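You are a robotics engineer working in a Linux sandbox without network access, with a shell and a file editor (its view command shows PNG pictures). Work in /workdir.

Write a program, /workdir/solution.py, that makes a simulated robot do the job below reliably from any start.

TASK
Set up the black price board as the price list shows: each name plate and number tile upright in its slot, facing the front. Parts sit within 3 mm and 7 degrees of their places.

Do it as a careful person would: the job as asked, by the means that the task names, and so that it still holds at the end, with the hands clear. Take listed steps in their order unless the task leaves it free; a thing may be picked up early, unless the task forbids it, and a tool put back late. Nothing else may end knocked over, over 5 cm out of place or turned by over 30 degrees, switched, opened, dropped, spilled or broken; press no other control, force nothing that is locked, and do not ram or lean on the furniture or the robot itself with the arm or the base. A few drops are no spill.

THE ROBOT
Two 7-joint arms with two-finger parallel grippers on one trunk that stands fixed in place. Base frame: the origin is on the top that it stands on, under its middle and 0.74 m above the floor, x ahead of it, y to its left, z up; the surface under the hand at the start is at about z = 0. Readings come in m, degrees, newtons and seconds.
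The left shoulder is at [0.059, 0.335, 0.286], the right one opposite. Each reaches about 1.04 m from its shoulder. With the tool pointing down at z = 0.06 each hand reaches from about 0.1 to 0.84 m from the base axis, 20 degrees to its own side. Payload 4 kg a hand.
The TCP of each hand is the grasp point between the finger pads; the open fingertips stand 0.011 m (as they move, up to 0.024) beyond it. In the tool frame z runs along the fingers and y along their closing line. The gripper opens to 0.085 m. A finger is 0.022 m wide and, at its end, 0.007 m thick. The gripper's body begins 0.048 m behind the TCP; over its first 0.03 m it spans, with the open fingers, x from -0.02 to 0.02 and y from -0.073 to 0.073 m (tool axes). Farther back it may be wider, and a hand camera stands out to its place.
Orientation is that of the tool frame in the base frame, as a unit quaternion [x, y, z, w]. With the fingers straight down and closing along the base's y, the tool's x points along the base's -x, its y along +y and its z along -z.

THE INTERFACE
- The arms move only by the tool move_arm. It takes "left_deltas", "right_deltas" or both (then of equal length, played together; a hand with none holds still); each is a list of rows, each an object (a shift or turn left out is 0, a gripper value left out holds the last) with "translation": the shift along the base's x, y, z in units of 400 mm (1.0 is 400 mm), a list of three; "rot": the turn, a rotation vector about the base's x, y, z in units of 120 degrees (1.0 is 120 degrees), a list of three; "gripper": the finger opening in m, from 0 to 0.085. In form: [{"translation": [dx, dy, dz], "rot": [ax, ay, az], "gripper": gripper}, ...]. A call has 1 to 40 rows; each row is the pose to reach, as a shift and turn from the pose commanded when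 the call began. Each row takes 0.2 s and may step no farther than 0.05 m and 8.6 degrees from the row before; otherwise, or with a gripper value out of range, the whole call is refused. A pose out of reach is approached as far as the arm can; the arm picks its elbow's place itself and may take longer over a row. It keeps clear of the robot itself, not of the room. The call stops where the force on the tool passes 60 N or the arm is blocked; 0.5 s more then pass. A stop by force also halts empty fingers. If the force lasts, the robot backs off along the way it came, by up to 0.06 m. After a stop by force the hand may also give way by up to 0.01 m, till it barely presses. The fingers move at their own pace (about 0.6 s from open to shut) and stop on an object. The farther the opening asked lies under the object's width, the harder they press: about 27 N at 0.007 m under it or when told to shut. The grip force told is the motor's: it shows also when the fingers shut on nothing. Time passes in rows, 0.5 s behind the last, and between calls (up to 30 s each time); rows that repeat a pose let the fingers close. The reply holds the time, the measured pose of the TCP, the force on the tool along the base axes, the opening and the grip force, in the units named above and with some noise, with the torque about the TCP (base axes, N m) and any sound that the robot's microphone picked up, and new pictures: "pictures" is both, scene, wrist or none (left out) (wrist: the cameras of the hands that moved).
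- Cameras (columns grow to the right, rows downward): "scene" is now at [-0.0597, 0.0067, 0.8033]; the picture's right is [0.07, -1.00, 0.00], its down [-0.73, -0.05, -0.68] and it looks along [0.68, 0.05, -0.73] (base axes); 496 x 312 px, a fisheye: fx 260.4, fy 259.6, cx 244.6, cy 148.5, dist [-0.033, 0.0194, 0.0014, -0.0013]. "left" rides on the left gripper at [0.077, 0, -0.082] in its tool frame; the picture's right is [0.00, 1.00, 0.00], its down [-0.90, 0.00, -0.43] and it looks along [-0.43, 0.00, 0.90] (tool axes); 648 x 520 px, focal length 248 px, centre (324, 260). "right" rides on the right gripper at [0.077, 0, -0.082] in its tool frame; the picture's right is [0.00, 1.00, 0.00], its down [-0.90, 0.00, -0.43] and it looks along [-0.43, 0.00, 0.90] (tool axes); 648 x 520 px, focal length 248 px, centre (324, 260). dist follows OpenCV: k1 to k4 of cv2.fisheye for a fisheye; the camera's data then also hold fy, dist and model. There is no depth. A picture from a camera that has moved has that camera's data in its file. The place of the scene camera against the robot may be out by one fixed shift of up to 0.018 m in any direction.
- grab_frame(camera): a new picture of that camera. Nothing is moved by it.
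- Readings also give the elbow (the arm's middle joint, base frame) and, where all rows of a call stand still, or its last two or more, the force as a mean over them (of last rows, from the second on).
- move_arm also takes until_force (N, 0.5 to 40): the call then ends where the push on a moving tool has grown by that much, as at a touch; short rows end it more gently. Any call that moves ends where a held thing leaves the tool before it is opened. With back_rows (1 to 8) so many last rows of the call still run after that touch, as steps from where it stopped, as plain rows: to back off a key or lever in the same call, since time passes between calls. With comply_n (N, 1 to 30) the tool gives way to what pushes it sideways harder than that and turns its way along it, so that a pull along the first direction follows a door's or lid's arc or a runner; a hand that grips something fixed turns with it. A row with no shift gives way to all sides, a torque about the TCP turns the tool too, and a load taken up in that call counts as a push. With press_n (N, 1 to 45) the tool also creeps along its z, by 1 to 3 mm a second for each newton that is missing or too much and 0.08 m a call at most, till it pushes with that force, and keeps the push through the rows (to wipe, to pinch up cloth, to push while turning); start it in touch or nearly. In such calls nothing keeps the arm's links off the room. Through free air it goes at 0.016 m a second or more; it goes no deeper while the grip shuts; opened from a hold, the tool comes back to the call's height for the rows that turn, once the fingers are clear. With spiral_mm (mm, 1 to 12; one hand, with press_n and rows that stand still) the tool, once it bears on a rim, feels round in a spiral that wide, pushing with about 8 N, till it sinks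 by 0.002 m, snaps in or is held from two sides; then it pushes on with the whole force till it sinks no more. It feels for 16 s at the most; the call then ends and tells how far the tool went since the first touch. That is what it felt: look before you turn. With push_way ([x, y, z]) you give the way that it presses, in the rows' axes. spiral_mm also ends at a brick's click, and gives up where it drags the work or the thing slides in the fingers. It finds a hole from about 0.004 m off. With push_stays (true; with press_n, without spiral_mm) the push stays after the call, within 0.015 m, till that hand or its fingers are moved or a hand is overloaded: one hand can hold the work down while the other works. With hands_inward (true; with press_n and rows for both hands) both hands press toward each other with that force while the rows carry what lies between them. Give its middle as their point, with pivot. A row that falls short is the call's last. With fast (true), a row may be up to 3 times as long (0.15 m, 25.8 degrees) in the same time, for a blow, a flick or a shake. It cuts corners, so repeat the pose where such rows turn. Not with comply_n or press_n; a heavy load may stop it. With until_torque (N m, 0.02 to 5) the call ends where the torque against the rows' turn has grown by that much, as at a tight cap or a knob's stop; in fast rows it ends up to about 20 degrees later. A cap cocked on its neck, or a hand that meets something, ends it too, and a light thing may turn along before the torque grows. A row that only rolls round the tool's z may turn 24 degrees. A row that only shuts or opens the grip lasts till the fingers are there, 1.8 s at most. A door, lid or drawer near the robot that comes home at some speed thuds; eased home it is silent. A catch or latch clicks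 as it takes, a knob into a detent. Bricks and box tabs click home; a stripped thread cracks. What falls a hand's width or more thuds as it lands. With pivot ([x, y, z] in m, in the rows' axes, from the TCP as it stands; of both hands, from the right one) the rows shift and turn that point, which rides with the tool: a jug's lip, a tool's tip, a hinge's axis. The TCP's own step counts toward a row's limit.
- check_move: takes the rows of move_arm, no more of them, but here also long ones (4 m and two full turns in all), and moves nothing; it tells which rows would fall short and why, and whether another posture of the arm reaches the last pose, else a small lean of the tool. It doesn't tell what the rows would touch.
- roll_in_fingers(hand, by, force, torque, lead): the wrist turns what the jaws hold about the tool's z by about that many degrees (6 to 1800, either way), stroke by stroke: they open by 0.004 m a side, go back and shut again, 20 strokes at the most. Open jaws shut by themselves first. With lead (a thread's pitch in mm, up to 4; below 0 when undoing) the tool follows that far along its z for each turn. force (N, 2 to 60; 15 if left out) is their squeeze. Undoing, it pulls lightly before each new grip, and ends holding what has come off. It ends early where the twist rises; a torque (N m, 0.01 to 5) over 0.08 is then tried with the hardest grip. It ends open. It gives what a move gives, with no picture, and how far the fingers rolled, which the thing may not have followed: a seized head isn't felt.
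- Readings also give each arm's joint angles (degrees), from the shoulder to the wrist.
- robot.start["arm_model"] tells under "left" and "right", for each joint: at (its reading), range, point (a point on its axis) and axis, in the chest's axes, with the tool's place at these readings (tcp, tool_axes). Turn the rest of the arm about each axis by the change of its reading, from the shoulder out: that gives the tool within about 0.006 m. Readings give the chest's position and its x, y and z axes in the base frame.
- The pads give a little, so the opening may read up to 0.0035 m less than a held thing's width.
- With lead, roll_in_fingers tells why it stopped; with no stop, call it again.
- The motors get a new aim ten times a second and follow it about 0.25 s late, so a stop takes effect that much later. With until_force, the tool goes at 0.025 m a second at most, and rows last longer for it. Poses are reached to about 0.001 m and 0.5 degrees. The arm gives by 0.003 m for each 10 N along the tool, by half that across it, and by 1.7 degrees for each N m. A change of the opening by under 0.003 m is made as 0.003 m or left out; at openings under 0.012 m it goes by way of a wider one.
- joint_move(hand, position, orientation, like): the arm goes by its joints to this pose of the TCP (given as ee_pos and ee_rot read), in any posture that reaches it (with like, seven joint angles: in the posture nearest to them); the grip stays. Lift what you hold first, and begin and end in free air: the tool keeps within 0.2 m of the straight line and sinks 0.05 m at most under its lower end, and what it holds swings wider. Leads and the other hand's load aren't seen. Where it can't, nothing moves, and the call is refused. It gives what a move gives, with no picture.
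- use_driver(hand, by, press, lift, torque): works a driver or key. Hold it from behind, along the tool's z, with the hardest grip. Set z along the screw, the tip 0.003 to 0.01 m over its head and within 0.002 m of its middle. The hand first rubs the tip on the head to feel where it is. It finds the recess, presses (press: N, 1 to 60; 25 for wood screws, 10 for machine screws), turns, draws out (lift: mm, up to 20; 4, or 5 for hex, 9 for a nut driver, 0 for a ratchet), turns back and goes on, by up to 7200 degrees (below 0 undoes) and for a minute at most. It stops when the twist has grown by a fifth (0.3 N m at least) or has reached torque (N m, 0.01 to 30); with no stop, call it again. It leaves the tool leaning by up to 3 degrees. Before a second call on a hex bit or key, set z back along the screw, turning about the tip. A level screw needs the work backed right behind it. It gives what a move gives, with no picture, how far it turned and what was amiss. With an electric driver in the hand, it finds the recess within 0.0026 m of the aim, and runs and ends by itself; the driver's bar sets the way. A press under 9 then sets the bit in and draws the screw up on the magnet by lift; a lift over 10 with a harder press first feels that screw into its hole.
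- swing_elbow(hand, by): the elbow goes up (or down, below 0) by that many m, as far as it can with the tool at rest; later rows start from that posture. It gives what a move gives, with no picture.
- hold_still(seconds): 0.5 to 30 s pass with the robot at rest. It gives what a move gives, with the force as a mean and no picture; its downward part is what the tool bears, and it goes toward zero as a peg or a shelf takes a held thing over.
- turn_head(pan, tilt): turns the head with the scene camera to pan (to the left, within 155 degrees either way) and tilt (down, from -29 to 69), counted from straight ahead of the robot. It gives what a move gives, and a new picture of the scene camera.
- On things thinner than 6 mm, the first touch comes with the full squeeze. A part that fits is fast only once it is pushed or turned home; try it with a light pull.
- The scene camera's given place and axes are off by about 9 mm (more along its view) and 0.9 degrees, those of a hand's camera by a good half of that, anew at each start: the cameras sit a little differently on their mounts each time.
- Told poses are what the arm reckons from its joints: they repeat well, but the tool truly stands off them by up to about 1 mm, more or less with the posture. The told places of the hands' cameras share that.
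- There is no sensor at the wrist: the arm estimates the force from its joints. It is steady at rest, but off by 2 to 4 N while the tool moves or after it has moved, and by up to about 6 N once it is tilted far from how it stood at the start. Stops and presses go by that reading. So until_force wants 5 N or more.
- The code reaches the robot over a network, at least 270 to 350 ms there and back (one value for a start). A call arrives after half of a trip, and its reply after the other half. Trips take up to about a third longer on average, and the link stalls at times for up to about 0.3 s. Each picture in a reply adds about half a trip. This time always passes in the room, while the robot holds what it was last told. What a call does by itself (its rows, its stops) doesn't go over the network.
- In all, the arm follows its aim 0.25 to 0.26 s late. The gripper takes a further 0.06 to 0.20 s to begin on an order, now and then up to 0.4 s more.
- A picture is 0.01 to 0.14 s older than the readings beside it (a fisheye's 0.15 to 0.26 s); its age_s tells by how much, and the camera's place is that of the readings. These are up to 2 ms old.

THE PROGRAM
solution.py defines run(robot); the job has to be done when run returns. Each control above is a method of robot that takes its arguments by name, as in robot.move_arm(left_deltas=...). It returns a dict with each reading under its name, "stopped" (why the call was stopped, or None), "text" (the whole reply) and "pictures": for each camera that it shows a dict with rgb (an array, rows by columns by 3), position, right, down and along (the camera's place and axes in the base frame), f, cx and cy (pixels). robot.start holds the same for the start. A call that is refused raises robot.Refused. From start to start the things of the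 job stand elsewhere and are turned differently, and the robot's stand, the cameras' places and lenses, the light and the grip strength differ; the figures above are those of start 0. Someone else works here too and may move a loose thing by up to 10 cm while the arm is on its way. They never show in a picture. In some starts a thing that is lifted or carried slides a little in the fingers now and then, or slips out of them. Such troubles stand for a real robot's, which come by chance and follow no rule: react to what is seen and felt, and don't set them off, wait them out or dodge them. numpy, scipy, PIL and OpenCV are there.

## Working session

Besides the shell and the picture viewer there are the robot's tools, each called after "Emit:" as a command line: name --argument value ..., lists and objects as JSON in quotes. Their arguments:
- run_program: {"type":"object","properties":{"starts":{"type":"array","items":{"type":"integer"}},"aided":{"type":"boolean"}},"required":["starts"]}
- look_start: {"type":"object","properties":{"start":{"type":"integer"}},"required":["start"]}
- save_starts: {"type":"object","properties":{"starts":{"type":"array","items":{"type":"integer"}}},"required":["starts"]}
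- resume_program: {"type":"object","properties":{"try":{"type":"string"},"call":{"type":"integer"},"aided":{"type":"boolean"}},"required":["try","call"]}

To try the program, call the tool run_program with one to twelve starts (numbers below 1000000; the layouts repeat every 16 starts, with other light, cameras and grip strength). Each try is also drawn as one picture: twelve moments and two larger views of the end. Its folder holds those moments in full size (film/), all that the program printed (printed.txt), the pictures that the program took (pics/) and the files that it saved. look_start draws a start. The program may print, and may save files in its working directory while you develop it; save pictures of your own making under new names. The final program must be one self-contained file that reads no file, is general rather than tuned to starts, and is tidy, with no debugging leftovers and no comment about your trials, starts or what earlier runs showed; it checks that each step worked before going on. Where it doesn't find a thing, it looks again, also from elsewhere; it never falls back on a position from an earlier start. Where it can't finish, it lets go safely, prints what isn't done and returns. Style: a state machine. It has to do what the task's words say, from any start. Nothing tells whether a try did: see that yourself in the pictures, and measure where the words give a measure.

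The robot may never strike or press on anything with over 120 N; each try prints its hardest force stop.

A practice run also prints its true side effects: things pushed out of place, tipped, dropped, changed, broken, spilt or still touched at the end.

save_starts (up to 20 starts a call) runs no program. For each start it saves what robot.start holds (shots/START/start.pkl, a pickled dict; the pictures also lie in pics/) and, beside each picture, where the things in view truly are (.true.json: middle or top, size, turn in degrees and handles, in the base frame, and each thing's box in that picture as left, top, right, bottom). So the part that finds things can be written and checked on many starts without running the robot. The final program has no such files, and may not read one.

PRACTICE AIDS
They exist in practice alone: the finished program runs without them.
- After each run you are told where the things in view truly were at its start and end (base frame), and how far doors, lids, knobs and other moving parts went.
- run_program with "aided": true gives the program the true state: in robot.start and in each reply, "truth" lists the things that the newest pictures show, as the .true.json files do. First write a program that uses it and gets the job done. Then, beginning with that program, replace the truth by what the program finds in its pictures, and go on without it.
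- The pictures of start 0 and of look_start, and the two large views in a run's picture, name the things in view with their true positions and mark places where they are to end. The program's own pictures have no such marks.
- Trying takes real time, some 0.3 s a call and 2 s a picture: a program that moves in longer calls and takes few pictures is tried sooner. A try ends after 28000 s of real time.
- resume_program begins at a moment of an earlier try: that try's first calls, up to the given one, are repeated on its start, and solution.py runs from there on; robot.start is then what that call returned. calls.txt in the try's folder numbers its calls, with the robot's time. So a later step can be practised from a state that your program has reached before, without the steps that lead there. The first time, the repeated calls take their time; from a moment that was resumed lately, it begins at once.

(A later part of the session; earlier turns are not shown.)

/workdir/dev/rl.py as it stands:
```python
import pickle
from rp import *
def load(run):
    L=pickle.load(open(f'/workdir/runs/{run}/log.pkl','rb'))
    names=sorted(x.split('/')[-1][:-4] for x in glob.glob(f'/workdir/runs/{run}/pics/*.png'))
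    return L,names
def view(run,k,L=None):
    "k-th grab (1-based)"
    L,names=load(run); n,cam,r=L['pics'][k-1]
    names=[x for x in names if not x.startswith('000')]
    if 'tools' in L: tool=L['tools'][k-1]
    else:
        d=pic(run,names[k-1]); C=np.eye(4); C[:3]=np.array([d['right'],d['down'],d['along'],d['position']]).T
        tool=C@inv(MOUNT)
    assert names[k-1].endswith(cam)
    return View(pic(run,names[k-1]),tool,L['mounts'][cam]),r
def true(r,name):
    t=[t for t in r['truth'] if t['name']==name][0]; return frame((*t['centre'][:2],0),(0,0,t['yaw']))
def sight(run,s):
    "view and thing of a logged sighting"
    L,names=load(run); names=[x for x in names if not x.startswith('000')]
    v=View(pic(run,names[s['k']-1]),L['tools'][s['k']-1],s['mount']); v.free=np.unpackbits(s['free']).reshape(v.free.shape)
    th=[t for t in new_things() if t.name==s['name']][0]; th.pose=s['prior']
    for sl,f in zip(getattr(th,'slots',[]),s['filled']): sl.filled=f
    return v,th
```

```bash
cd /workdir/dev; sed -n 1,400p p3_job.py
```

```text
# ---------------------------------------------------------------- the workplace

SURE = 0.65  # least quality of a fit that counts as having found a thing
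LOOKOUTS = ((0.3, 0.33), (0.3, -0.33), (0.3, 0), (0.55, 0), (0.3, 0.52), (0.3, -0.52),
            (0.5, 0.3), (0.5, -0.3), (0.18, 0.18), (0.18, -0.18))
MEETING = (0.31, 0, 0.37)  # where one hand holds a part out to the other


def eye(place, toward, yaw):
    """The tool's pose with the camera at this place and the fingers pointing this way."""
    swing = np.cross((0, 0, -1), unit(toward))
    turned = frame(turn=unit(swing) * np.degrees(np.arcsin(norm(swing)))) @ frame(turn=(0, 0, yaw)) @ DOWN
    return frame(place) @ turned @ frame(-MOUNT[:3, 3])


def ring(radius, angles):
    """Points on a level circle."""
    return radius * np.c_[np.cos(np.radians(angles)), np.sin(np.radians(angles)), np.zeros(len(angles))]


def cheapest(choices):
    return sorted(choices, key=lambda choice: choice[0])


def aloft(arm, tool):
    """A pose raised so far that the hand and its load clear the stands."""
    return raised(tool, max(0, PASS - 0.024 - apply(tool, arm.outline)[:, 2].min()))


def aiming_shift(arm, grip, slot):
    """How far off its seat a part is held for a look at its slot: just above, and a little before or behind it."""
    before, behind = ((0, y, DEPTH + 0.012) for y in (-0.016, 0.016))
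    strains = [arm.strain(slot.pose @ frame(shift) @ grip) for shift in (before, behind)]
    return before if strains[0] < strains[1] + 0.1 else behind


def effort(arm, grip, slot):
    """What it costs to take a part out of a slot, or set it in, with this grip."""
    tool = slot.pose @ grip
    end_hidden = abs((grip @ MOUNT)[0, 3]) < slot.width / 2 + 0.01
    return max(arm.strain(tool), arm.strain(at_least(tool, CARRY))) + 2 * grip[0, 2] ** 2 + 0.5 * end_hidden


class Workplace:
    """The two arms and the things on the table: getting about among them and looking at them."""

    def __init__(self, robot):
        self.robot, reading = robot, dict(robot.start)
        self.arms = [Arm(robot, "left", reading), Arm(robot, "right", reading)]
        self.things = self.board, self.number_rack, self.plate_rack, self.price_list = new_things()
        self.slots = self.board.slots + self.number_rack.slots + self.plate_rack.slots

    def other(self, arm):
        return self.arms[arm is self.arms[0]]

    def fixtures(self, margin=0.003):
        """The price list, the robot's posts and the parts that stand in slots."""
        posts = [(frame((*post, 0.15)), box((0.1, 0.1, 0.3))) for post in (Arm.MAST, *(a.shoulder[:2] for a in self.arms))]
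        parts = [(slot.pose, box(part_size(slot.width))) for slot in self.slots if slot.filled]
        return [self.price_list.solid(margin), *posts, *parts]

    def solids(self, margin=0.003):
        return [slab(0), *self.fixtures(margin), *(stand.solid() for stand in self.things[:3])]

    def skyline(self):
        """What a travelling hand keeps above: the stands, wherever they are, and the price list."""
        return [slab(0.29)] if self.price_list.pose is None else [slab(0.15), self.price_list.solid(0.015)]

    def cramp(self, arm, tool):
        """What it costs to hold a hand at this pose in free air."""
        return arm.strain(tool) + 50 * max(0, 0.015 - clearance(apply(tool, arm.outline), self.skyline()))

    def travel(self, arm, goal):
        """Rise clear of the stands and go to a pose above them, keeping away from the other hand."""
        other = self.other(arm)
        arm.rise(aloft(arm, arm.pose)[2, 3])
        hull = np.array([(other.outline.min(0) - 0.02, other.outline.max(0) + 0.02)])
        arm.swing(goal, [*self.skyline(), (other.pose, hull)])

    def park(self, arm):
        goal = frame((0.2, arm.sign * 0.64, 0.36), (0, 0, -arm.sign * 115)) @ DOWN
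        if gap(arm.pose, goal)[0] > 0.02:
            self.travel(arm, goal)

    def gets_to(self, arm, goal):
        """Park the other hand and travel to a pose. Tells whether there was a way."""
        self.park(self.other(arm))
        try:
            self.travel(arm, goal)
        except NoWay:
            return False
        return True

    def in_reach(self, arm, *tools):
        """Whether an arm gets to these poses while the other is parked."""
        strained = [tool for tool in tools if arm.strain(tool) > 0.3]
        if strained:
            self.park(self.other(arm))
        return all(map(arm.reaches, strained))

    def has_room(self, arm, grip, slot):
        """Whether a hand at a slot with this grip touches nothing but the part there."""
        hand = apply(grip, np.r_[hand_points(OPEN, 0.01), hand_points(THICK, 0.01)])
        hand = hand[np.any(np.abs(hand) > part_size(slot.width) / 2 + 0.002, axis=1)]
        shifts = frame([(0, 0, 0), (0, 0, 0.013)] + [aiming_shift(arm, grip, slot)] * (not slot.filled))
        return clearance(apply(slot.pose @ shifts, hand), [slot.stand.solid(), self.price_list.solid()]).min() > 0.001

    def suits(self, arm, grip, slot):
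        tool = slot.pose @ grip
        return self.has_room(arm, grip, slot) and self.in_reach(arm, tool, at_least(tool, CARRY))

    def meet(self, holder, grip, poses):
        """Hold a part out and bring the other hand to one of these (cost, pose in the part's frame)."""
        def cost(arm, tool):
            return self.cramp(arm, tool) + 5 * max(0, 0.15 - arm.sign * backed(tool, Arm.HAND)[1, 3])

        other = self.other(holder)
        parts = frame(MEETING, Rotation.random(900, 0).as_rotvec(degrees=True))
        easy = cheapest((cost(holder, part @ grip), part) for part in parts)[:250]
        choices = cheapest((held + extra + cost(other, part @ pose), part, pose)
                           for held, part in easy for extra, pose in poses)
        for _, part, pose in choices[:5]:
            if self.gets_to(holder, part @ grip):
                with suppress(NoWay):
                    self.travel(other, holder.pose @ inv(grip) @ pose)
                    return pose
        raise Trouble("the hands cannot be brought together")

    def look_at(self, middle, size, slant, distance, arms=None):
        """Look at a level rectangle from this far, the line of sight slanting by this level vector.

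        Returns the arm that took the picture, or None if none gets there with ease."""
        toward = unit(slant - UP)
        place = middle[:3, 3] - distance * toward
        points = grid(*np.outer(size, np.linspace(-0.5, 0.5, 4)), [0])
        choices = []
        for arm, yaw, share in itertools.product(arms or self.arms, range(0, 360, 15), (0, 0.5, 1)):
            tool, view = at_least(eye(place, toward * (share, share, 1), yaw), PASS), arm.view
            pixels = view.project(view.tool @ inv(tool) @ middle, points)
            cost = self.cramp(arm, tool) + 3 * (1 - view.nearest(view.free, pixels).mean())
            if cost < 1:
                choices.append((cost + gap(arm.pose, tool) @ (0.2, 0.0005), arm, tool))
        for _, arm, tool in cheapest(choices)[:4]:
            if self.gets_to(arm, tool):
                arm.look()
                return arm
        return None

    def sight(self, arm, thing):
        """Renew a thing's pose from the arm's last picture. Tells whether it shows there."""
        model, fits = thing.model(), []
        if thing.pose is not None:
            fits.append(track(arm.view, model, thing.pose, arm.calibrated))
            if fits[0].quality > (0.5 if np.all(gap(fits[0].pose, thing.pose) < (0.003, 1)) else 0.8):
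                thing.pose = fits[0].pose
                return True
        fits += filter(None, [search(arm.view, model, arm.calibrated)])
        best = max(fits, key=lambda found: found.quality, default=None)
        if best is None or best.quality < SURE:
            return False
        thing.pose = best.pose
        return True

    def locate(self, thing, arms=None):
        """Look for a thing from high up: where it was last seen, and then all over the table."""
        last = [] if thing.pose is None else [thing.pose[:2, 3]]
        for x, y in last + list(LOOKOUTS):
            arm = self.look_at(frame((x, y, 0.05)), (0.3, 0.3), (0.4 * (x > 0.45), 0, 0), 0.45, arms)
            if arm is None:
                continue
            for other in self.things:
                if other.pose is None and other is not thing:
                    self.sight(arm, other)
            if self.sight(arm, thing):
                return
        raise Trouble(f"the {thing.name} is not to be seen")

    def confirm(self, arm, stand):
        """Renew a stand's pose from the arm's last picture; if it isn't there, find it and fail the step."""
        if not self.sight(arm, stand):
            self.locate(stand, [arm] if arm.holds else None)
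            raise Trouble(f"the {stand.name} was not where it had been")

    def front_views(self, thing, height, size, distance):
        """Pictures of a thing's front, each from elsewhere."""
        for ahead, aside in itertools.product((0.9, 0.6, 0.4), (0, 0.45, -0.45, 0.9, -0.9)):
            middle = raised(level(thing.pose), height)
            arm = self.look_at(middle, size, middle[:3, :3] @ (aside, ahead, 0), distance)
            if arm and self.sight(arm, thing):
                yield arm.view
            elif arm:
                self.locate(thing)

    def seeking_views(self, spot, slants, distance, size, colour):
        """Pictures of a spot, with the signs of a fallen part marked in them."""
        for slant in slants:
            hidden = first_hit(spot + 0.015 * (UP - slant), UP - slant, self.solids()) < np.inf
            arm = None if hidden else self.look_at(frame(spot), (size, size), slant, distance)
            if arm:
                arm.view.depth = arm.view.depth_of(self.solids())
                arm.view.signs = part_signs(arm.view, self.fixtures(), colour)
                yield arm.view


# ---------------------------------------------------------------- the job

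TRIES = 10  # failed steps after which a part is given up


@dataclass(eq=False)
class Transfer:
    """A part's way from its rack to the board."""
    source: Slot  # where it stands; None once it has been taken out
    goal: Slot
    target: Slot = None  # where it goes next: its goal, or a slot where it stops over for a new grip
    arm: Arm = None
    grip: np.ndarray = None
    pose: np.ndarray = None  # where it was last seen or felt, while it is lost
    checked: bool = False  # whether the other hand's camera has seen it in the fingers
    detours: int = 0
    failures: int = 0

    @property
    def width(self):
        return self.goal.width

    def tool_at(self, slot, shift=(0, 0, 0)):
        """The tool's pose with the part seated in this slot, or so far off its seat."""
        return slot.pose @ frame(shift) @ self.grip

    def count_detour(self):
        self.detours += 1
        if self.detours > TRIES:
            raise Trouble("the part gets no nearer to its slot")

    def seated(self):
        return self.arm.pose[2, 3] - self.tool_at(self.target)[2, 3] < DEPTH - 0.005


class State(Enum):
    SURVEY = auto()
    CALIBRATE = auto()
    READ = auto()
    CHOOSE = auto()
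    APPROACH = auto()
    PICK = auto()
    CARRY = auto()
    AIM = auto()
    INSERT = auto()
    RELEASE = auto()
    SEEK = auto()
    FETCH = auto()
    DRAG = auto()
    SHOW = auto()
    HAND_OVER = auto()
    GIVE_UP = auto()
    INSPECT = auto()
    FINISH = auto()
    DONE = auto()


class Job(Workplace):
    """Each state has a method of its name, which checks its step and returns the next state."""

    def __init__(self, robot):
        super().__init__(robot)
        self.wanted = {}
        self.queue = []
        self.transfer = None
        self.right = set()  # the board's slots that have been seen to be as the list shows
        self.failures = Counter()
        self.random = np.random.default_rng(0)

    def run(self):
        state = State.SURVEY
        while state is not State.DONE:
            try:
                state = getattr(self, state.name.lower())()
            except (Trouble, self.robot.Refused) as trouble:
                print(f"{state.name}: {trouble}")
                state = self.after_failure(state)
        undone = [slot.name for slot in self.board.slots if slot not in self.right]
        print("Not done: " + ", ".join(undone) if undone else "The board is set up as the list shows.")

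    def after_failure(self, state):
        self.failures[state] += 1
        again = self.failures[state] < 3
        if state in (State.SURVEY, State.CALIBRATE, State.READ, State.INSPECT):
            return state if again else State.FINISH
        if state in (State.GIVE_UP, State.FINISH):
            return state if again else State(state.value + 1)
        transfer = self.transfer
        transfer.failures += 1
        if transfer.arm and transfer.arm.span and not transfer.arm.holds:
            transfer.pose = transfer.arm.pose
        if transfer.failures > TRIES:
            return State.GIVE_UP
        if transfer.arm and transfer.arm.holds:
            in_order = state not in (State.FETCH, State.SHOW, State.HAND_OVER)
            return State.CARRY if in_order and transfer.failures % 2 else State.SHOW
        return State.CHOOSE if transfer.source else State.SEEK

    def varied(self, choices):
        """Choices by their cost, which chance blurs more with each failure, so that others get their turn."""
        return cheapest((cost + self.random.normal(0, 0.04 * self.transfer.failures), *rest) for cost, *rest in choices)

    def take(self, arm, part):
        """Shut the fingers on the part at this pose."""
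        transfer = self.transfer
        grip = squared(inv(part) @ arm.pose)
        arm.shut_on(span_of(grip, transfer.width), apply(inv(grip), box_points(*box(part_size(transfer.width))[0], 0.04)))
        transfer.arm, transfer.grip, transfer.checked = arm, grip, False

    # ---- getting ready

    def survey(self):
        for arm, thing in itertools.product(self.arms, self.things):
            if thing.pose is None:
                self.sight(arm, thing)
        for arm in self.arms:
            arm.open()
        for thing in reversed(self.things):
            if thing.pose is None:
                self.locate(thing)
        return State.CALIBRATE

    def board_sightings(self, arm):
        """Pictures of the board in several postures, each with the board's pose in it."""
        sightings = []
        for roll, along, lean in ((-100, 0.06, 0), (-50, -0.06, 18), (0, 0, 0), (50, 0.06, 18), (100, -0.06, 0)):
            middle = apply(self.board.pose, (along, 0, 0.05))
            outward = unit((middle - arm.shoulder) * (1, 1, 0))
            choices = []
            for tilt in np.radians((lean, lean + 15, -lean)):
                toward = outward * np.sin(tilt) - (0, 0, np.cos(tilt))
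                yaw = 180 + np.degrees(np.arctan2(outward[1], outward[0])) + roll
                tool = at_least(eye(middle - 0.26 * toward, toward, yaw), PASS)
                choices.append((self.cramp(arm, tool), tool))
            cost, tool = cheapest(choices)[0]
            if cost < 1 and self.gets_to(arm, tool):
                arm.look()
                if self.sight(arm, self.board):
                    sightings.append((arm.view, self.board.pose))
        return sightings

    def calibrate(self):
        """Find how each camera sits on its hand."""
        for arm in self.arms:
            if arm.calibrated:
                continue
            sightings = self.board_sightings(arm)
            if len(sightings) < 3:
                self.locate(self.board)
                raise Trouble(f"the {arm.side} camera has seen too little of the board")
            mount = camera_mount(sightings)
            places = [view.tool @ mount @ inv(view.camera) @ pose for view, pose in sightings]
            if any(np.any(gap(place, places[-1]) > (0.002, 0.8)) for place in places):
                raise Trouble(f"the {arm.side} camera's pictures of the board disagree")
            arm.mount, arm.calibrated, self.board.pose = mount, True, places[-1]
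        return State.READ

    def read(self):
        """Match what the list shows for each slot with a part in the racks."""
        view = next(self.front_views(self.price_list, 0.14, (0.4, 0.2), 0.36), None)
        if view is None:
            raise Trouble("the price list cannot be read")
        self.wanted = {slot: listed_look(view, self.price_list.pose, slot) for slot in self.board.slots}
        self.queue = sorted(self.match(self.plate_rack) + self.match(self.number_rack), key=self.urgency, reverse=True)
        return State.CHOOSE

    def match(self, rack):
        width = rack.slots[0].width
        goals = [slot for slot in self.board.slots if slot.width == width]
        wanted = np.array([self.wanted[slot] for slot in goals])
        likeness = np.zeros((len(goals), len(rack.slots)))
        for view in self.front_views(rack, 0.07, (rack.width, rack.rows * rack.run), 0.27):
            looks = np.array([part_look(view, slot.pose, width) for slot in rack.slots])
            likeness = np.maximum(likeness, wanted @ looks.T)
            rows, columns = linear_sum_assignment(likeness, maximize=True)
            chosen, (second, best) = likeness[rows, columns], np.sort(likeness).T[-2:]
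            if np.all((chosen > np.maximum(best - 0.06, 0.86)) | (chosen > np.maximum(second + 0.15, 0.75))):
                return [Transfer(rack.slots[column], goals[row]) for row, column in zip(rows, columns)]
        raise Trouble(f"the parts in the {rack.name} cannot be matched with the list")

    # ---- from slot to slot

    def urgency(self, transfer):
        """A slot that is hard to get at comes first, while there is still room around it."""
        return max(0.8, min(effort(arm, grip, transfer.goal) for arm in self.arms for grip in TOP_GRIPS))

    def leg(self, source, target):
        """The easiest way to take the part from slot to slot: (cost, arm, grip)."""
        choices = [(max(effort(arm, grip, source), effort(arm, grip, target))
                    + gap(arm.pose, source.pose @ grip) @ (0.2, 0.0002), arm, grip)
                   for arm in self.arms for grip in TOP_GRIPS]
        for cost, arm, grip in self.varied(choices):
            if cost < 5 and self.suits(arm, grip, target) and self.suits(arm, grip, source):
                return cost, arm, grip
```

```bash
cd /workdir/dev; sed -n 400,770p p3_job.py; cat x11.py; cat p9_debug.py p8_drop.py
```

```text
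                return cost, arm, grip
        return np.inf, None, None

    def stopovers(self):
        """The free slots where the part can get a new grip, with the cost of the rest of its way from there."""
        goal, toll = self.transfer.goal, 0.5 * (1 + self.transfer.detours)
        free = [slot for slot in self.slots if slot.width == goal.width and not slot.filled and slot is not goal]
        return [(toll + self.leg(slot, goal)[0], slot) for slot in free]

    def choose(self):
        """Take up the next part. If no one grip suits both ends of its way, it stops over in a free slot."""
        if not self.queue:
            return State.INSPECT
        transfer = self.transfer = self.queue[0]
        self.clear_hands()
        if transfer.goal.filled:
            return State.GIVE_UP
        best, transfer.target = self.leg(transfer.source, transfer.goal), transfer.goal
        for onward, slot in cheapest(self.stopovers()) if best[0] > 0.7 else []:
            if onward < best[0]:
                cost, arm, grip = self.leg(transfer.source, slot)
                if cost + onward < best[0]:
                    best, transfer.target = (cost + onward, arm, grip), slot
        _, transfer.arm, transfer.grip = best
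        if transfer.arm is None:
            raise Trouble("no hand reaches both the part and its slot")
        return State.APPROACH

    def approach(self):
        """Bring a hand above the part and see that its stand is still there."""
        transfer = self.transfer
        arm, source = transfer.arm, transfer.source
        if not self.gets_to(arm, aloft(arm, transfer.tool_at(source))):
            raise Trouble("there is no way to the part")
        arm.look()
        self.confirm(arm, source.stand)
        arm.expect(aloft(arm, transfer.tool_at(source)), (0.008, 3))
        return State.PICK

    def pick(self):
        transfer = self.transfer
        arm, source, above = transfer.arm, transfer.source, (0, 0, 0.03)
        arm.feel_to(transfer.tool_at(source, above))
        arm.look()
        self.confirm(arm, source.stand)
        arm.expect(transfer.tool_at(source, above))
        if not arm.feel_to(transfer.tool_at(source)):
            raise Trouble("the fingers met something above the part")
        arm.expect(transfer.tool_at(source))
        source.filled, transfer.source = False, None
        self.take(arm, source.pose)
        arm.go_to(raised(arm.pose, DEPTH + 0.004), pace=0.005)
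        return State.CARRY

    def look_past_part(self):
        """Take a picture, renew the grip and the pose of the stand ahead from it."""
        transfer = self.transfer
        view = transfer.arm.look()
        found = held_part(view, view.tool @ inv(transfer.grip), transfer.width)
        if found.share > 0.58:
            transfer.grip = inv(found.pose) @ view.tool
        elif not transfer.checked:
            raise Trouble("the part does not show between the fingers")
        view.mask(view.tool @ inv(transfer.grip), part_size(transfer.width) + (0.003, 0.003, 0))
        self.confirm(transfer.arm, transfer.target.stand)

    def carry(self):
        """Bring the part above its slot and see that the stand is still there."""
        transfer = self.transfer
        if not self.gets_to(transfer.arm, at_least(transfer.tool_at(transfer.target), CARRY)):
            raise Trouble("there is no way to the slot")
        self.look_past_part()
        transfer.arm.expect(at_least(transfer.tool_at(transfer.target), CARRY), (0.01, 4))
        return State.AIM

    def aim(self):
        """Right next to the slot, measure both the slot and the part's place in the fingers in one picture."""
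        transfer = self.transfer
        arm, target = transfer.arm, transfer.target
        shift = aiming_shift(arm, transfer.grip, target)
        arm.go_to(at_least(transfer.tool_at(target, shift), arm.pose[2, 3]))
        if not arm.feel_to(transfer.tool_at(target, shift)):
            raise Trouble("the part met something above its slot")
        self.look_past_part()
        arm.expect(transfer.tool_at(target, shift), (0.008, 3))
        return State.INSERT

    def insert(self):
        transfer = self.transfer
        arm, target = transfer.arm, transfer.target
        for height in (0.009, 0.007, 0.005):
            if not arm.feel_to(transfer.tool_at(target, (0, 0, DEPTH + height))):
                raise Trouble("the part met something above its slot")
            part = arm.pose @ inv(transfer.grip)
            if abs(np.radians(yaw_of(inv(target.pose) @ part))) * target.width / 2 < 0.00025:
                break
        foot = (0, 0, -TALL / 2)
        way = apply(target.pose, foot) - apply(part, foot) - (0, 0, 0.001)
        arm.feel_to(frame(way) @ arm.pose, pace=0.0025, force=6)
        if not transfer.seated():
            arm.feel_round()
        if not transfer.seated():
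            raise Trouble("the part did not go into its slot")
        return State.RELEASE

    def release(self):
        """Let go, and see that the part stands in its slot."""
        transfer = self.transfer
        arm, target = transfer.arm, transfer.target
        transfer.pose = target.pose
        arm.open()
        arm.rise(PASS)
        if not stands_in(arm.look(), target):
            views = itertools.islice(self.front_views(target.stand, 0.07, (target.stand.width, 0.18), 0.27), 3)
            if not any(stands_in(view, target) for view in views):
                raise Trouble("the part does not stand in its slot")
        target.filled, transfer.source = True, target
        if target is transfer.goal:
            self.queue.remove(transfer)
        else:
            transfer.count_detour()
        return State.CHOOSE

    # ---- getting back a part that has fallen

    def clear_hands(self):
        """Open the hands that hold nothing, and draw them back from whatever they are at."""
        for arm in self.arms:
            if not arm.holds:
                if gap(arm.pose, self.other(arm).pose)[0] < 0.12 or arm.opening != OPEN:
                    arm.withdraw(0.07)
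                    arm.rise(PASS)
                arm.open()

    def seek(self):
        """Look over ever more of the table around where the part was lost, and closely at each sign of it."""
        transfer = self.transfer
        colour = self.wanted[transfer.goal] if transfer.width == PLATE else None
        self.clear_hands()
        views, lost = [], transfer.pose[:3, 3] * (1, 1, 0) + (0, 0, 0.04)
        for radius, count in ((0.1, 3), (0.2, 6), (0.35, 8)):
            for aside in ring(radius, self.random.uniform(0, 360) + np.arange(count) * 360 / count):
                views += self.seeking_views(lost + aside + 0.12 * UP, [-aside / 4], 0.27, 0.2, colour)
            for spot in likely_spots(views, lost, radius + 0.18):
                slants = np.r_[ring(0, [0]), ring(0.5, (0, 120, 240, 60, 180, 300)), ring(0.25, (0, 120, 240))]
                close = list(itertools.islice(self.seeking_views(spot, slants, 0.23, 0.12, colour), 4))
                found = find_part(close, transfer.width, spot) if len(close) > 1 else None
                if found and found.share > 0.6 and found.matched.sum() > 70:
                    transfer.pose = found.pose
                    return State.FETCH
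        raise Trouble("the part that has fallen is not to be seen")

    def free_grips(self):
        """The grips for which the fallen part leaves room, the best first: (cost, arm, grip, opening)."""
        part, width = self.transfer.pose, self.transfer.width
        relief, itself = Relief(self.solids(0.008), part[:3, 3]), [(np.eye(4), box(part_size(width)))]
        steep = [(cost + 0.6 * (1 + (part @ grip)[2, 2]) + extra
                  - 0.2 * any(by_the_top(turned @ grip, width) for turned in (np.eye(4), DOWN)), grip, play)
                 for cost, grip in all_grips(width) if (part @ grip)[2, 2] < -0.3
                 for extra, play in ((0, 0.016), (0.15, 0.007))]
        choices = []
        for cost, grip, play in cheapest(steep):
            if choices and cost > min(choice[0] for choice in choices) + 0.2:
                break
            tool, span = part @ grip, span_of(grip, width)
            points = closing_in(span, span + play)
            squeeze = max(0, 0.001 - relief.headroom(apply(tool, points)))
            if squeeze < 0.003 and clearance(apply(grip, points), itself) > -0.0005:
                for arm in self.arms:
                    strain = max(arm.strain(tool), self.cramp(arm, at_least(backed(tool, 0.03), CARRY)))
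                    choices.append((cost + strain + 200 * squeeze, arm, grip, span + play))
        return self.varied(choices)

    def fetch(self):
        """Pick the fallen part up, by its faces or its edges."""
        transfer = self.transfer
        for _, arm, grip, opening in self.free_grips()[:12]:
            tool = transfer.pose @ grip
            if self.in_reach(arm, tool) and self.gets_to(arm, at_least(backed(tool, 0.03), CARRY)):
                break
        else:
            return State.DRAG
        view = arm.look()
        view.depth = view.depth_of(self.solids())
        found = recheck(view, transfer.width, transfer.pose)
        if len(found.marks) > 15 and found.share < 0.35:
            raise Trouble("the part is not where it had been")
        arm.open(opening)
        if not (arm.feel_to(backed(tool, 0.03)) and arm.feel_to(tool, pace=0.003, force=6)):
            arm.expect(tool, (0.0025, 2))
        self.take(arm, transfer.pose)
        arm.feel_to(raised(arm.pose, 0.03), force=15)
        return State.SHOW

    def slides(self, relief):
        """Level shifts that take the fallen part to where more grips are free: (cost, shift)."""
        part, width, solids = self.transfer.pose, self.transfer.width, self.solids()[1:]
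        points = apply(part, box_points(*box(part_size(width))[0], 0.01))
        shifts = ring(1, yaw_of(part) + np.arange(0, 360, 15))[:, None] * np.arange(0.01, 0.2, 0.01)[:, None]
        free = clearance(points + shifts[:, :, None], solids) > min(0.002, clearance(points, solids)) - 0.003
        shifts = shifts[np.cumprod(free, axis=1) > 0]
        hands = [apply(part @ grip, hand_points(span_of(grip, width) + 0.016, 0.03))
                 for _, grip in all_grips(width)[::3] if (part @ grip)[2, 2] < -0.7]
        grips = sum(relief.headroom(hand + shifts[:, None]) > 0.001 for hand in hands)
        return cheapest(zip(2 * norm(shifts, axis=1) - 0.2 * np.log(0.1 + grips), shifts))

    def drags(self):
        """Ways to slide the fallen part with the fingertips, the best first: (cost, arm, tool on its top, shift)."""
        part, width = self.transfer.pose, self.transfer.width
        relief, hand, touches = Relief(self.solids(0.008), part[:3, 3]), hand_points(0, 0.008), []
        for x, z, aside, lean, yaw in grid(*2 * [(0, -0.2, 0.2)], (0, -0.01, 0.01), (0, 15, -15), range(0, 360, 30)):
            top = apply(part, (x * width, 0, z * TALL)) + UP
            top -= UP * first_hit(top, -UP, [(part, box(part_size(width)))])
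            tips = frame(top, UP * (yaw_of(part) + yaw)) @ frame((aside, 0, 0), (0, lean, 0)) @ DOWN
            tool, cost = backed(tips, fingertip(0)), np.hypot(x, z) + 30 * abs(aside) + abs(lean) / 100
            if relief.headroom(apply(tool, hand)) > 0.002:
                touches += [(cost + arm.strain(tool), arm, tool) for arm in self.arms]
        shares = np.linspace(0.1, 1, 10)[:, None, None]
        return self.varied((cost + extra + arm.strain(frame(shift) @ tool), arm, tool, shift)
                           for cost, shift in self.slides(relief)[:30] for extra, arm, tool in cheapest(touches)[:60]
                           if relief.headroom(apply(tool, hand) + shift * shares).min() > 0.002)

    def drag(self):
        """Where no hand gets round the fallen part, put the fingertips on it and slide it away."""
        self.transfer.count_detour()
        for _, arm, tool, shift in self.drags()[:12]:
            if self.in_reach(arm, tool, frame(shift) @ tool) and self.gets_to(arm, at_least(tool, CARRY)):
                break
        else:
            raise Trouble("no hand gets at the part that has fallen")
        arm.open(0)
        if not arm.feel_to(raised(tool, 0.02)) or arm.feel_to(raised(tool, -0.01), pace=0.003, force=6):
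            raise Trouble("the part was not felt where it had been seen")
        arm.go_to(frame(shift) @ arm.pose, pace=0.006, press_n=8, push_way=[0, 0, -1])
        self.transfer.pose = frame(shift) @ self.transfer.pose
        return State.SEEK

    def look_at_other_hand(self, arm):
        holder, view = self.other(arm), arm.look()
        view.depth = view.depth_of([(holder.pose, hand_boxes(holder.span))])
        return view

    def placings(self, arm, grip, stations):
        """Where a part can be set down with this grip: (cost, slot)."""
        return [(onward + effort(arm, grip, slot), slot) for onward, slot in stations if by_the_top(grip, slot.width)]

    def viewpoints(self, side):
        """Poses, in the held part's frame, from which the free hand sees its front (0) or back (180): (cost, pose)."""
        transfer, face = self.transfer, frame(turn=(0, 0, side)) @ frame(turn=(90, 0, 0))
        hand, outline = [(transfer.grip, hand_boxes(transfer.arm.span))], self.other(transfer.arm).outline
        points = apply(face, grid(np.linspace(-0.4, 0.4, 5) * transfer.width, np.linspace(-0.02, 0.02, 5), [0.004]))
        choices = []
        for slant, roll in itertools.product(np.r_[ring(0.6, range(0, 360, 60)), ring(1.3, range(0, 360, 45))],
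                                             range(0, 360, 90)):
            tool = face @ eye(0.17 * unit(UP - slant), slant - UP, roll)
            hidden = np.mean(first_hit(points, (tool @ MOUNT)[:3, 3] - points, hand) < 1)
            if clearance(apply(tool, outline), hand) > 0.03:
                choices.append((3 * hidden + norm(slant), tool))
        return self.varied(choices)[:10]

    def show(self):
        """Show the part to the other hand's camera, to see how it sits in the fingers and where its print is."""
        transfer = self.transfer
        holder = transfer.arm
        self.clear_hands()
        for side in (0, 180):
            self.meet(holder, transfer.grip, self.viewpoints(side))
            view = self.look_at_other_hand(self.other(holder))
            found = shown_part(view, holder.pose, transfer.grip, transfer.width)
            if found.share < 0.45:
                continue
            transfer.grip = inv(found.pose) @ holder.pose
            upright = printed_way(view, found.pose, transfer.width)
            if upright is not None:
                found = shown_part(view, holder.pose, inv(upright) @ holder.pose, transfer.width)
                transfer.grip, transfer.checked = inv(found.pose) @ holder.pose, True
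                return self.set_out()
        raise Trouble("the print on the part does not show")

    def set_out(self):
        """Choose a slot for the part in the hand, or else a new grip."""
        transfer = self.transfer
        arm, stations = transfer.arm, [(0, transfer.goal), *self.stopovers()]
        limit = min(onward for onward, _ in stations[1:] or stations) + 2
        for cost, transfer.target in self.varied(self.placings(arm, transfer.grip, stations)):
            if cost < limit and self.suits(arm, transfer.grip, transfer.target):
                return State.CARRY
        return State.HAND_OVER

    def second_grips(self):
        """Grips by the faces that keep clear of the hand that holds the part: (cost, grip)."""
        transfer = self.transfer
        giver, taker, stations = transfer.arm, self.other(transfer.arm), [(0, transfer.goal), *self.stopovers()]
        hand, points = [(transfer.grip, np.r_[hand_boxes(giver.span), hand_boxes(giver.opening)])], closing_in(THICK, OPEN)
        choices = [(cost + placing + 0.5 * (1 - abs(grip[2, 2])), grip, slot)
                   for cost, grip in all_grips(transfer.width) if span_of(grip, transfer.width) == THICK
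                   for placing, slot in cheapest(self.placings(taker, grip, stations))[:1] + [(2.5, None)]]
        clear = ((cost, grip) for cost, grip, slot in self.varied(choices)
                 if all(clearance(apply(grip, some), hand) > 0.003 for some in (points[::29], points))
                 and (slot is None or self.has_room(taker, grip, slot)))
        return list(itertools.islice(clear, 8))

    def hand_over(self):
        """Pass the part to the other hand, which takes it by the top if there is room."""
        transfer = self.transfer
        giver, taker = transfer.arm, self.other(transfer.arm)
        transfer.count_detour()
        ready = self.meet(giver, transfer.grip, [(cost, backed(grip, 0.1)) for cost, grip in self.second_grips()])
        grip = backed(ready, -0.1)
        part = giver.pose @ inv(transfer.grip)
        if recheck(self.look_at_other_hand(taker), transfer.width, part).share < 0.45:
            raise Trouble("the part has moved in the fingers")
        if not (taker.feel_to(backed(part @ grip, 0.03)) and taker.feel_to(part @ grip, force=6)):
            raise Trouble("the hands met before the part was reached")
        self.take(taker, part)
        giver.withdraw(0.08)
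        giver.open()
        return self.set_out() if by_the_top(transfer.grip, transfer.width) else State.SHOW

    # ---- the end

    def put_down(self, arm):
        """Lay what a hand holds on a free spot of the table."""
        choices = []
        for x, y, yaw in grid(np.arange(0.12, 0.5, 0.04), np.arange(-0.56, 0.6, 0.04), (0, 120, 240)):
            tool = frame((x, y, 0.07), (0, 0, yaw)) @ DOWN
            room = clearance(apply(tool, arm.outline), self.solids()[1:])
            choices.append((arm.strain(tool) - 20 * min(room, 0.08), tool))
        for _, tool in cheapest(choices)[:8]:
            if self.gets_to(arm, at_least(tool, 0.3)):
                arm.feel_to(raised(tool, -0.05))
                arm.open(arm.opening)
                return
        raise Trouble("there is no free spot to put the part on")

    def give_up(self):
        """Leave this part and go on with the others."""
        self.clear_hands()
        if self.transfer.arm and self.transfer.arm.holds:
            self.put_down(self.transfer.arm)
        self.queue.remove(self.transfer)
        return State.CHOOSE

    def inspect(self):
        """See from the front that each slot shows what the list does."""
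        filled = {slot for slot in self.board.slots if slot.filled}
        for view in self.front_views(self.board, 0.07, (0.36, 0.18), 0.3):
            self.right |= {slot for slot in filled if self.wanted[slot] @ part_look(view, slot.pose, slot.width)
                           > (0.97 if slot.width == PLATE else 0.75)}
            if self.right == filled:
                break
        return State.FINISH

    def finish(self):
        self.clear_hands()
        for arm in self.arms:
            if arm.holds:
                self.put_down(arm)
            self.park(arm)
        return State.DONE


def run(robot):
    Job(robot).run()
from rl import *
C=pickle.load(open('print.pkl','rb')); ims=[]
for i,c in enumerate(C):
    v=View(dict(rgb=c['rgb'],f=248.,cx=324,cy=260),c['tool'],c['mount']); w=c['width']; pose=c['pose']
    v.depth=v.depth_of([(c['holder'],hand_boxes(c['span']))])
    out=printed_way(v,pose,w)
    if apply(inv(pose), v.camera[:3, 3])[1] > 0: pose = pose @ frame(turn=(0, 0, 180))
    xs=np.linspace(-.5,.5,int(w*1500))*w; zs=np.linspace(.03,-.03,90); pts=np.stack(np.broadcast_arrays(xs[None],-.004,zs[:,None]),-1).reshape(-1,3)
    im=v.colours(v.project(pose,pts)).reshape(90,-1,3)[...,::-1].copy(); sh=v.shows(pose,pts).reshape(90,-1); im[~sh,2]+=90; im=im.clip(0,255).astype(np.uint8)
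    lab='-' if out is None else 'U' if gap(out,pose)[1]<5 else 'D'
    im=cv2.copyMakeBorder(im,14,0,0,4,cv2.BORDER_CONSTANT,value=(255,255,255)); cv2.putText(im,f"{i} {lab}",(1,11),0,.42,(0,0,200),1); ims.append(im)
out=[]
for W,n in ((64,24),(184,8)):
    S=[im for im in ims if im.shape[1]==W]; S+=[np.zeros_like(S[0])]*(-len(S)%n)
    out+=[cv2.copyMakeBorder(np.hstack(S[k:k+n]),0,0,0,1536-W*n,cv2.BORDER_CONSTANT) for k in range(0,len(S),n)]
cv2.imwrite('m.png',np.vstack(out))


# ==== DEBUG (development builds only)
import time as _time, pickle as _pickle, copy as _copy
np.set_printoptions(precision=2, suppress=True, linewidth=200)
_log = open("debug.txt", "w")
def _say(*a):
    print(*a, file=_log, flush=True)
def _mm(p):
    s = shift_and_turn(p); return np.r_[s[:3] * 1000, s[3:]]
class _Spy:
    def __init__(s, robot):
        s.r, s.start, s.Refused, s.n, s.truth, s.t = robot, robot.start, robot.Refused, 0, {}, 0; s.pics = []; s.all = []
    def __getattr__(s, name):
        def call(**kw):
            if s.n > 1300: raise RuntimeError("too many calls")
            try: out = getattr(s.r, name)(**kw)
            except s.Refused as e: s.n += 1; _say(f"  #{s.n} refused", name, str(e)[:200]); raise
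            s.n += 1; s.t = out.get("time_s", s.t)
            side = [h for h in ("left", "right") if h + "_deltas" in kw or kw.get("hand") == h]
            if name == "check_move": _say(f"  #{s.n} check", side, out["text"][:200].replace("\n", " | "))
            elif name == "grab_frame":
                s.pics.append((s.n, kw["camera"], {k: v for k, v in out.items() if k not in ("pictures", "text")})); _say(f"  #{s.n} pic", kw["camera"], len(s.pics)); s.truth = {t["name"]: t for t in out.get("truth", [])}; s.all = out.get("truth", [])
            else:
                for h in side:
                    _say(f"  #{s.n} t={out['time_s']}", name[:4], h, len(kw.get(h + "_deltas", [])), out[h + "_ee_pos"], "w", out[h + "_width"], "F", out[h + "_contact_force"], "j", np.round(out[h + "_joint angles"]).astype(int), (out["stopped"] or "")[:150], [f"{k}: {v}" for k, v in out.items() if "sound" in k or "heard" in k or "micro" in k] or "")
                    if out["stopped"] and "until_force" not in kw: _say("   STOPPED", out["stopped"][:200])
            return out
        return call
def _wrap(owner, name, after):
    old = getattr(owner, name) if not isinstance(owner, dict) else owner[name]
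    def new(*a, **k):
        out = old(*a, **k); after(out, *a, **k); return out
    if isinstance(owner, dict): owner[name] = new
    else: setattr(owner, name, new)
_G = globals(); _job = []; _last = [None]; _events = []
_wrap(_G, "track", lambda f, *a, **k: _fits.append(f.quality))
_wrap(_G, "fit", lambda f, *a, **k: _last.__setitem__(0, f))
_fits = []
def _after_sight(ok, job, arm, thing):
    t = job.robot.truth.get(thing.name); e = ""
    if t and ok: e = _mm(inv(frame((*t["centre"][:2], 0), (0, 0, t["yaw"]))) @ thing.pose)
    _say("   sight", thing.name, ok, f"q0={_fits[0]:.2f} qmax={max(_fits):.2f} n={len(_fits)}" if _fits else "", np.r_[thing.pose[:2, 3] * 1000, yaw_of(thing.pose)] if ok else "", e); _fits.clear()
_wrap(Workplace, "sight", _after_sight)
_tools, _sights, _state = [], [], [""]
_wrap(Arm, "look", lambda v, arm: (_tools.append(v.tool), setattr(v, "k", len(_tools))))
_old_sight = Workplace.sight
def _sight(job, arm, thing):
    if _tools and arm.view.tool is _tools[-1]:
        _sights.append(dict(k=len(_tools), state=_state[0], name=thing.name, prior=thing.pose, calibrated=arm.calibrated, mount=inv(arm.view.tool) @ arm.view.camera, free=np.packbits(arm.view.free), filled=[s.filled for s in getattr(thing, "slots", [])]))
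    return _old_sight(job, arm, thing)
Workplace.sight = _sight
def _event(kind, **k):
    job = _job[0]; t = job.transfer
    _events.append(dict(kind=kind, state=_state[0], k=len(_tools), poses=[x.pose for x in job.things], filled=[s.filled for s in job.slots], readings=dict((k, v) for k, v in job.arms[0].reading.items() if k not in ("pictures", "text", "truth")),
                        arms=[(a.span, a.opening) for a in job.arms], goal=t and job.slots.index(t.goal), want=t and job.wanted[t.goal], grip=t and t.grip, side=t and t.arm and t.arm.side, lost=t and t.pose, **k))
def _near(p):
    T = [t for t in _job[0].robot.all if t["size"][0] < 0.13]
    if not T: return ""
    t = min(T, key=lambda t: norm(t["centre"] - p[:3, 3])); return f"true {t['name']} d={1000 * norm(t['centre'] - p[:3, 3]):.1f} tilt={t.get('tilt')} z={t.get('foot_top_z')}"
def _f(f): return f"share={f.share:.2f} n={f.matched.sum()}"
_wrap(_G, "held_part", lambda f, view, guess, width: _say("   held", _f(f), _mm(inv(guess) @ f.pose)))
_wrap(_G, "shown_part", lambda f, view, tool, grip, width: (_say("   shown k", view.k, _f(f), _mm(grip @ inv(tool) @ f.pose), _near(f.pose)), _event("shown", tool=tool, found=f.pose)))
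_wrap(_G, "printed_way", lambda p, view, pose, width: _say("   printed", None if p is None else _mm(inv(pose) @ p)[3:]))
_wrap(_G, "stands_in", lambda ok, view, slot: (_say("   stands k", view.k, ok, _f(_last[0]), _mm(inv(slot.pose) @ _last[0].pose)), _event("stands", slot=_job[0].slots.index(slot))))
_wrap(_G, "likely_spots", lambda S, views, middle, reach: (_say("   spots", [v.k for v in views], np.round(middle, 3), reach, np.round(np.array(S) * 1000).tolist()), _event("spots", ks=[v.k for v in views], middle=middle, reach=reach)))
_wrap(_G, "find_part", lambda f, views, width, spot: (_say("   find", [v.k for v in views], _f(f), _mm(f.pose), _near(f.pose)), _event("find", ks=[v.k for v in views], spot=spot, found=f.pose)))
def _gr(g, w): return f"span {span_of(g, w)} tip {np.round(apply(g, (0, 0, .024)) * 1000)} z {np.round(g[:3, 2], 2)} cam {np.round((g @ MOUNT)[:3, 3] * 1000)}"
_wrap(Job, "free_grips", lambda G, job: (_say("   free", len(G), [(round(c, 2), a.side, _gr(g, job.transfer.width), round(o, 3), round(np.degrees(np.arccos(-(job.transfer.pose @ g)[2, 2])))) for c, a, g, o in G[:1]]), _event("free")))
_wrap(Job, "second_grips", lambda G, job: (_say("   second", len(G), [(round(c, 2), _gr(g, job.transfer.width)) for c, g in G[:1]]), _event("second")))
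_wrap(Job, "drags", lambda G, job: (_say("   drags", len(G), [(round(c, 2), a.side, _mm(t), s * 1000) for c, a, t, s in G[:1]]), _event("drags")))
_wrap(Job, "take", lambda o, job, arm, part: _say("   take", arm.side, _gr(job.transfer.grip, job.transfer.width), "w", arm.width))
_wrap(_G, "camera_mount", lambda e, S: _say("   mount", _mm(inv(MOUNT) @ e), "resid", np.array([gap(v.tool @ e @ inv(v.camera) @ p, S[-1][0].tool @ e @ inv(S[-1][0].camera) @ S[-1][1]) * (1000, 1) for v, p in S]).ravel()))
_wrap(_G, "linear_sum_assignment", lambda o, m, **k: _say("   chosen", o[1], m[o], "\n   runner", np.array([np.delete(r, c).max() for r, c in zip(m, o[1])])))
_wrap(Arm, "feel_to", lambda ok, arm, goal, **k: _say("      err" if ok else "   touch", (arm.pose - goal)[:3, 3] * 1000, _mm(arm.pose @ inv(goal))[3:]))
_wrap(Arm, "feel_round", lambda o, arm: _say("   SPIRAL", [l for l in arm.reading["text"].split("\n") if "first touch" in l or "stopped" in l]))
_old_front = Workplace.front_views
def _front(job, thing, *a):
    for v in _old_front(job, thing, *a):
        if _state[0] == "INSPECT": _say("   likeness k", v.k, np.array([job.wanted[s] @ part_look(v, s.pose, s.width) for s in job.board.slots]))
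        yield v
Workplace.front_views = _front
def _sl(s): return s and f"{s.stand.name[:5]}{s.stand.slots.index(s)}"
for _s in State:
    if hasattr(Job, _s.name.lower()):
        def _mk(old, s=_s):
            def new(job):
                t = job.transfer; _state[0] = s.name
                _say(s.name, f"#{job.robot.n} t={job.robot.t} cpu={_time.process_time():.0f}", (_sl(t.source), "->", _sl(t.target), _sl(t.goal), t.arm.side, _gr(t.grip, t.width)) if t and s.name == "APPROACH" else "")
                try: return old(job)
                except Exception as e: _say("TROUBLE", s.name, repr(e)[:300]); raise
            return new
        setattr(Job, _s.name.lower(), _mk(getattr(Job, _s.name.lower())))
def run(robot):
    spy = _Spy(robot); job = Job(spy); _job.append(job)
    try: job.run()
    finally: _pickle.dump(dict(pics=spy.pics, tools=_tools, sights=_sights, events=_events, mounts={a.side: a.mount for a in job.arms}), open("log.pkl", "wb"))

# ==== PRACTICE: let parts fall on purpose
_rng = np.random.default_rng(); _dropped = []
_carry, _read = Job.carry, Job.read
def _let_fall(job):
    t = job.transfer; arm = t.arm
    arm.rise(CARRY); goal = at_least(t.tool_at(t.target), CARRY); f = _rng.uniform(0, 1.2)
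    a, b = arm.posture(arm.pose), arm.posture(goal)
    mid, nxt = arm.tool_poses([a + min(f, 1) * (b - a), a + (min(f, 1) + 0.02) * (b - a)])
    job.travel(arm, mid); step = unit(nxt[:3, 3] - mid[:3, 3]) * (1, 1, 0) * 0.012
    if f > 1:
        arm.go_to(t.tool_at(t.target, (0, -0.016, DEPTH + 0.03 + _rng.uniform(0, 0.07)))); step = step * 0
    rows = arm.rows([frame(step * min(k, 5)) @ arm.pose for k in range(1, 11)]); rows[1]["gripper"] = 0.04; rows[6]["gripper"] = 0
    _say("DROP", round(f, 2)); arm.move(rows)
def _drop_carry(job):
    t = job.transfer
    if _DROP and t not in _dropped:
        _dropped.append(t); _let_fall(job)
    return _carry(job)
Job.carry = _drop_carry
def _drop_read(job):
    out = _read(job)
    if _DROP:
        plates, tiles = ([t for t in job.queue if t.width == w and job.urgency(t) < 1] for w in (PLATE, TILE))
        job.queue = [plates[i] for i in _rng.permutation(len(plates))[:_NP]] + [tiles[i] for i in _rng.permutation(len(tiles))[:_NT]]
    else: job.queue = job.queue[:_NP]
    return out
Job.read = _drop_read
_fetch, _dragged = Job.fetch, []
def _drag_fetch(job):
    t = job.transfer
    if _DROP and t not in _dragged and t.pose[2, 3] < 0.007:
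        _dragged.append(t); return State.DRAG
    return _fetch(job)
Job.fetch = _drag_fetch
```

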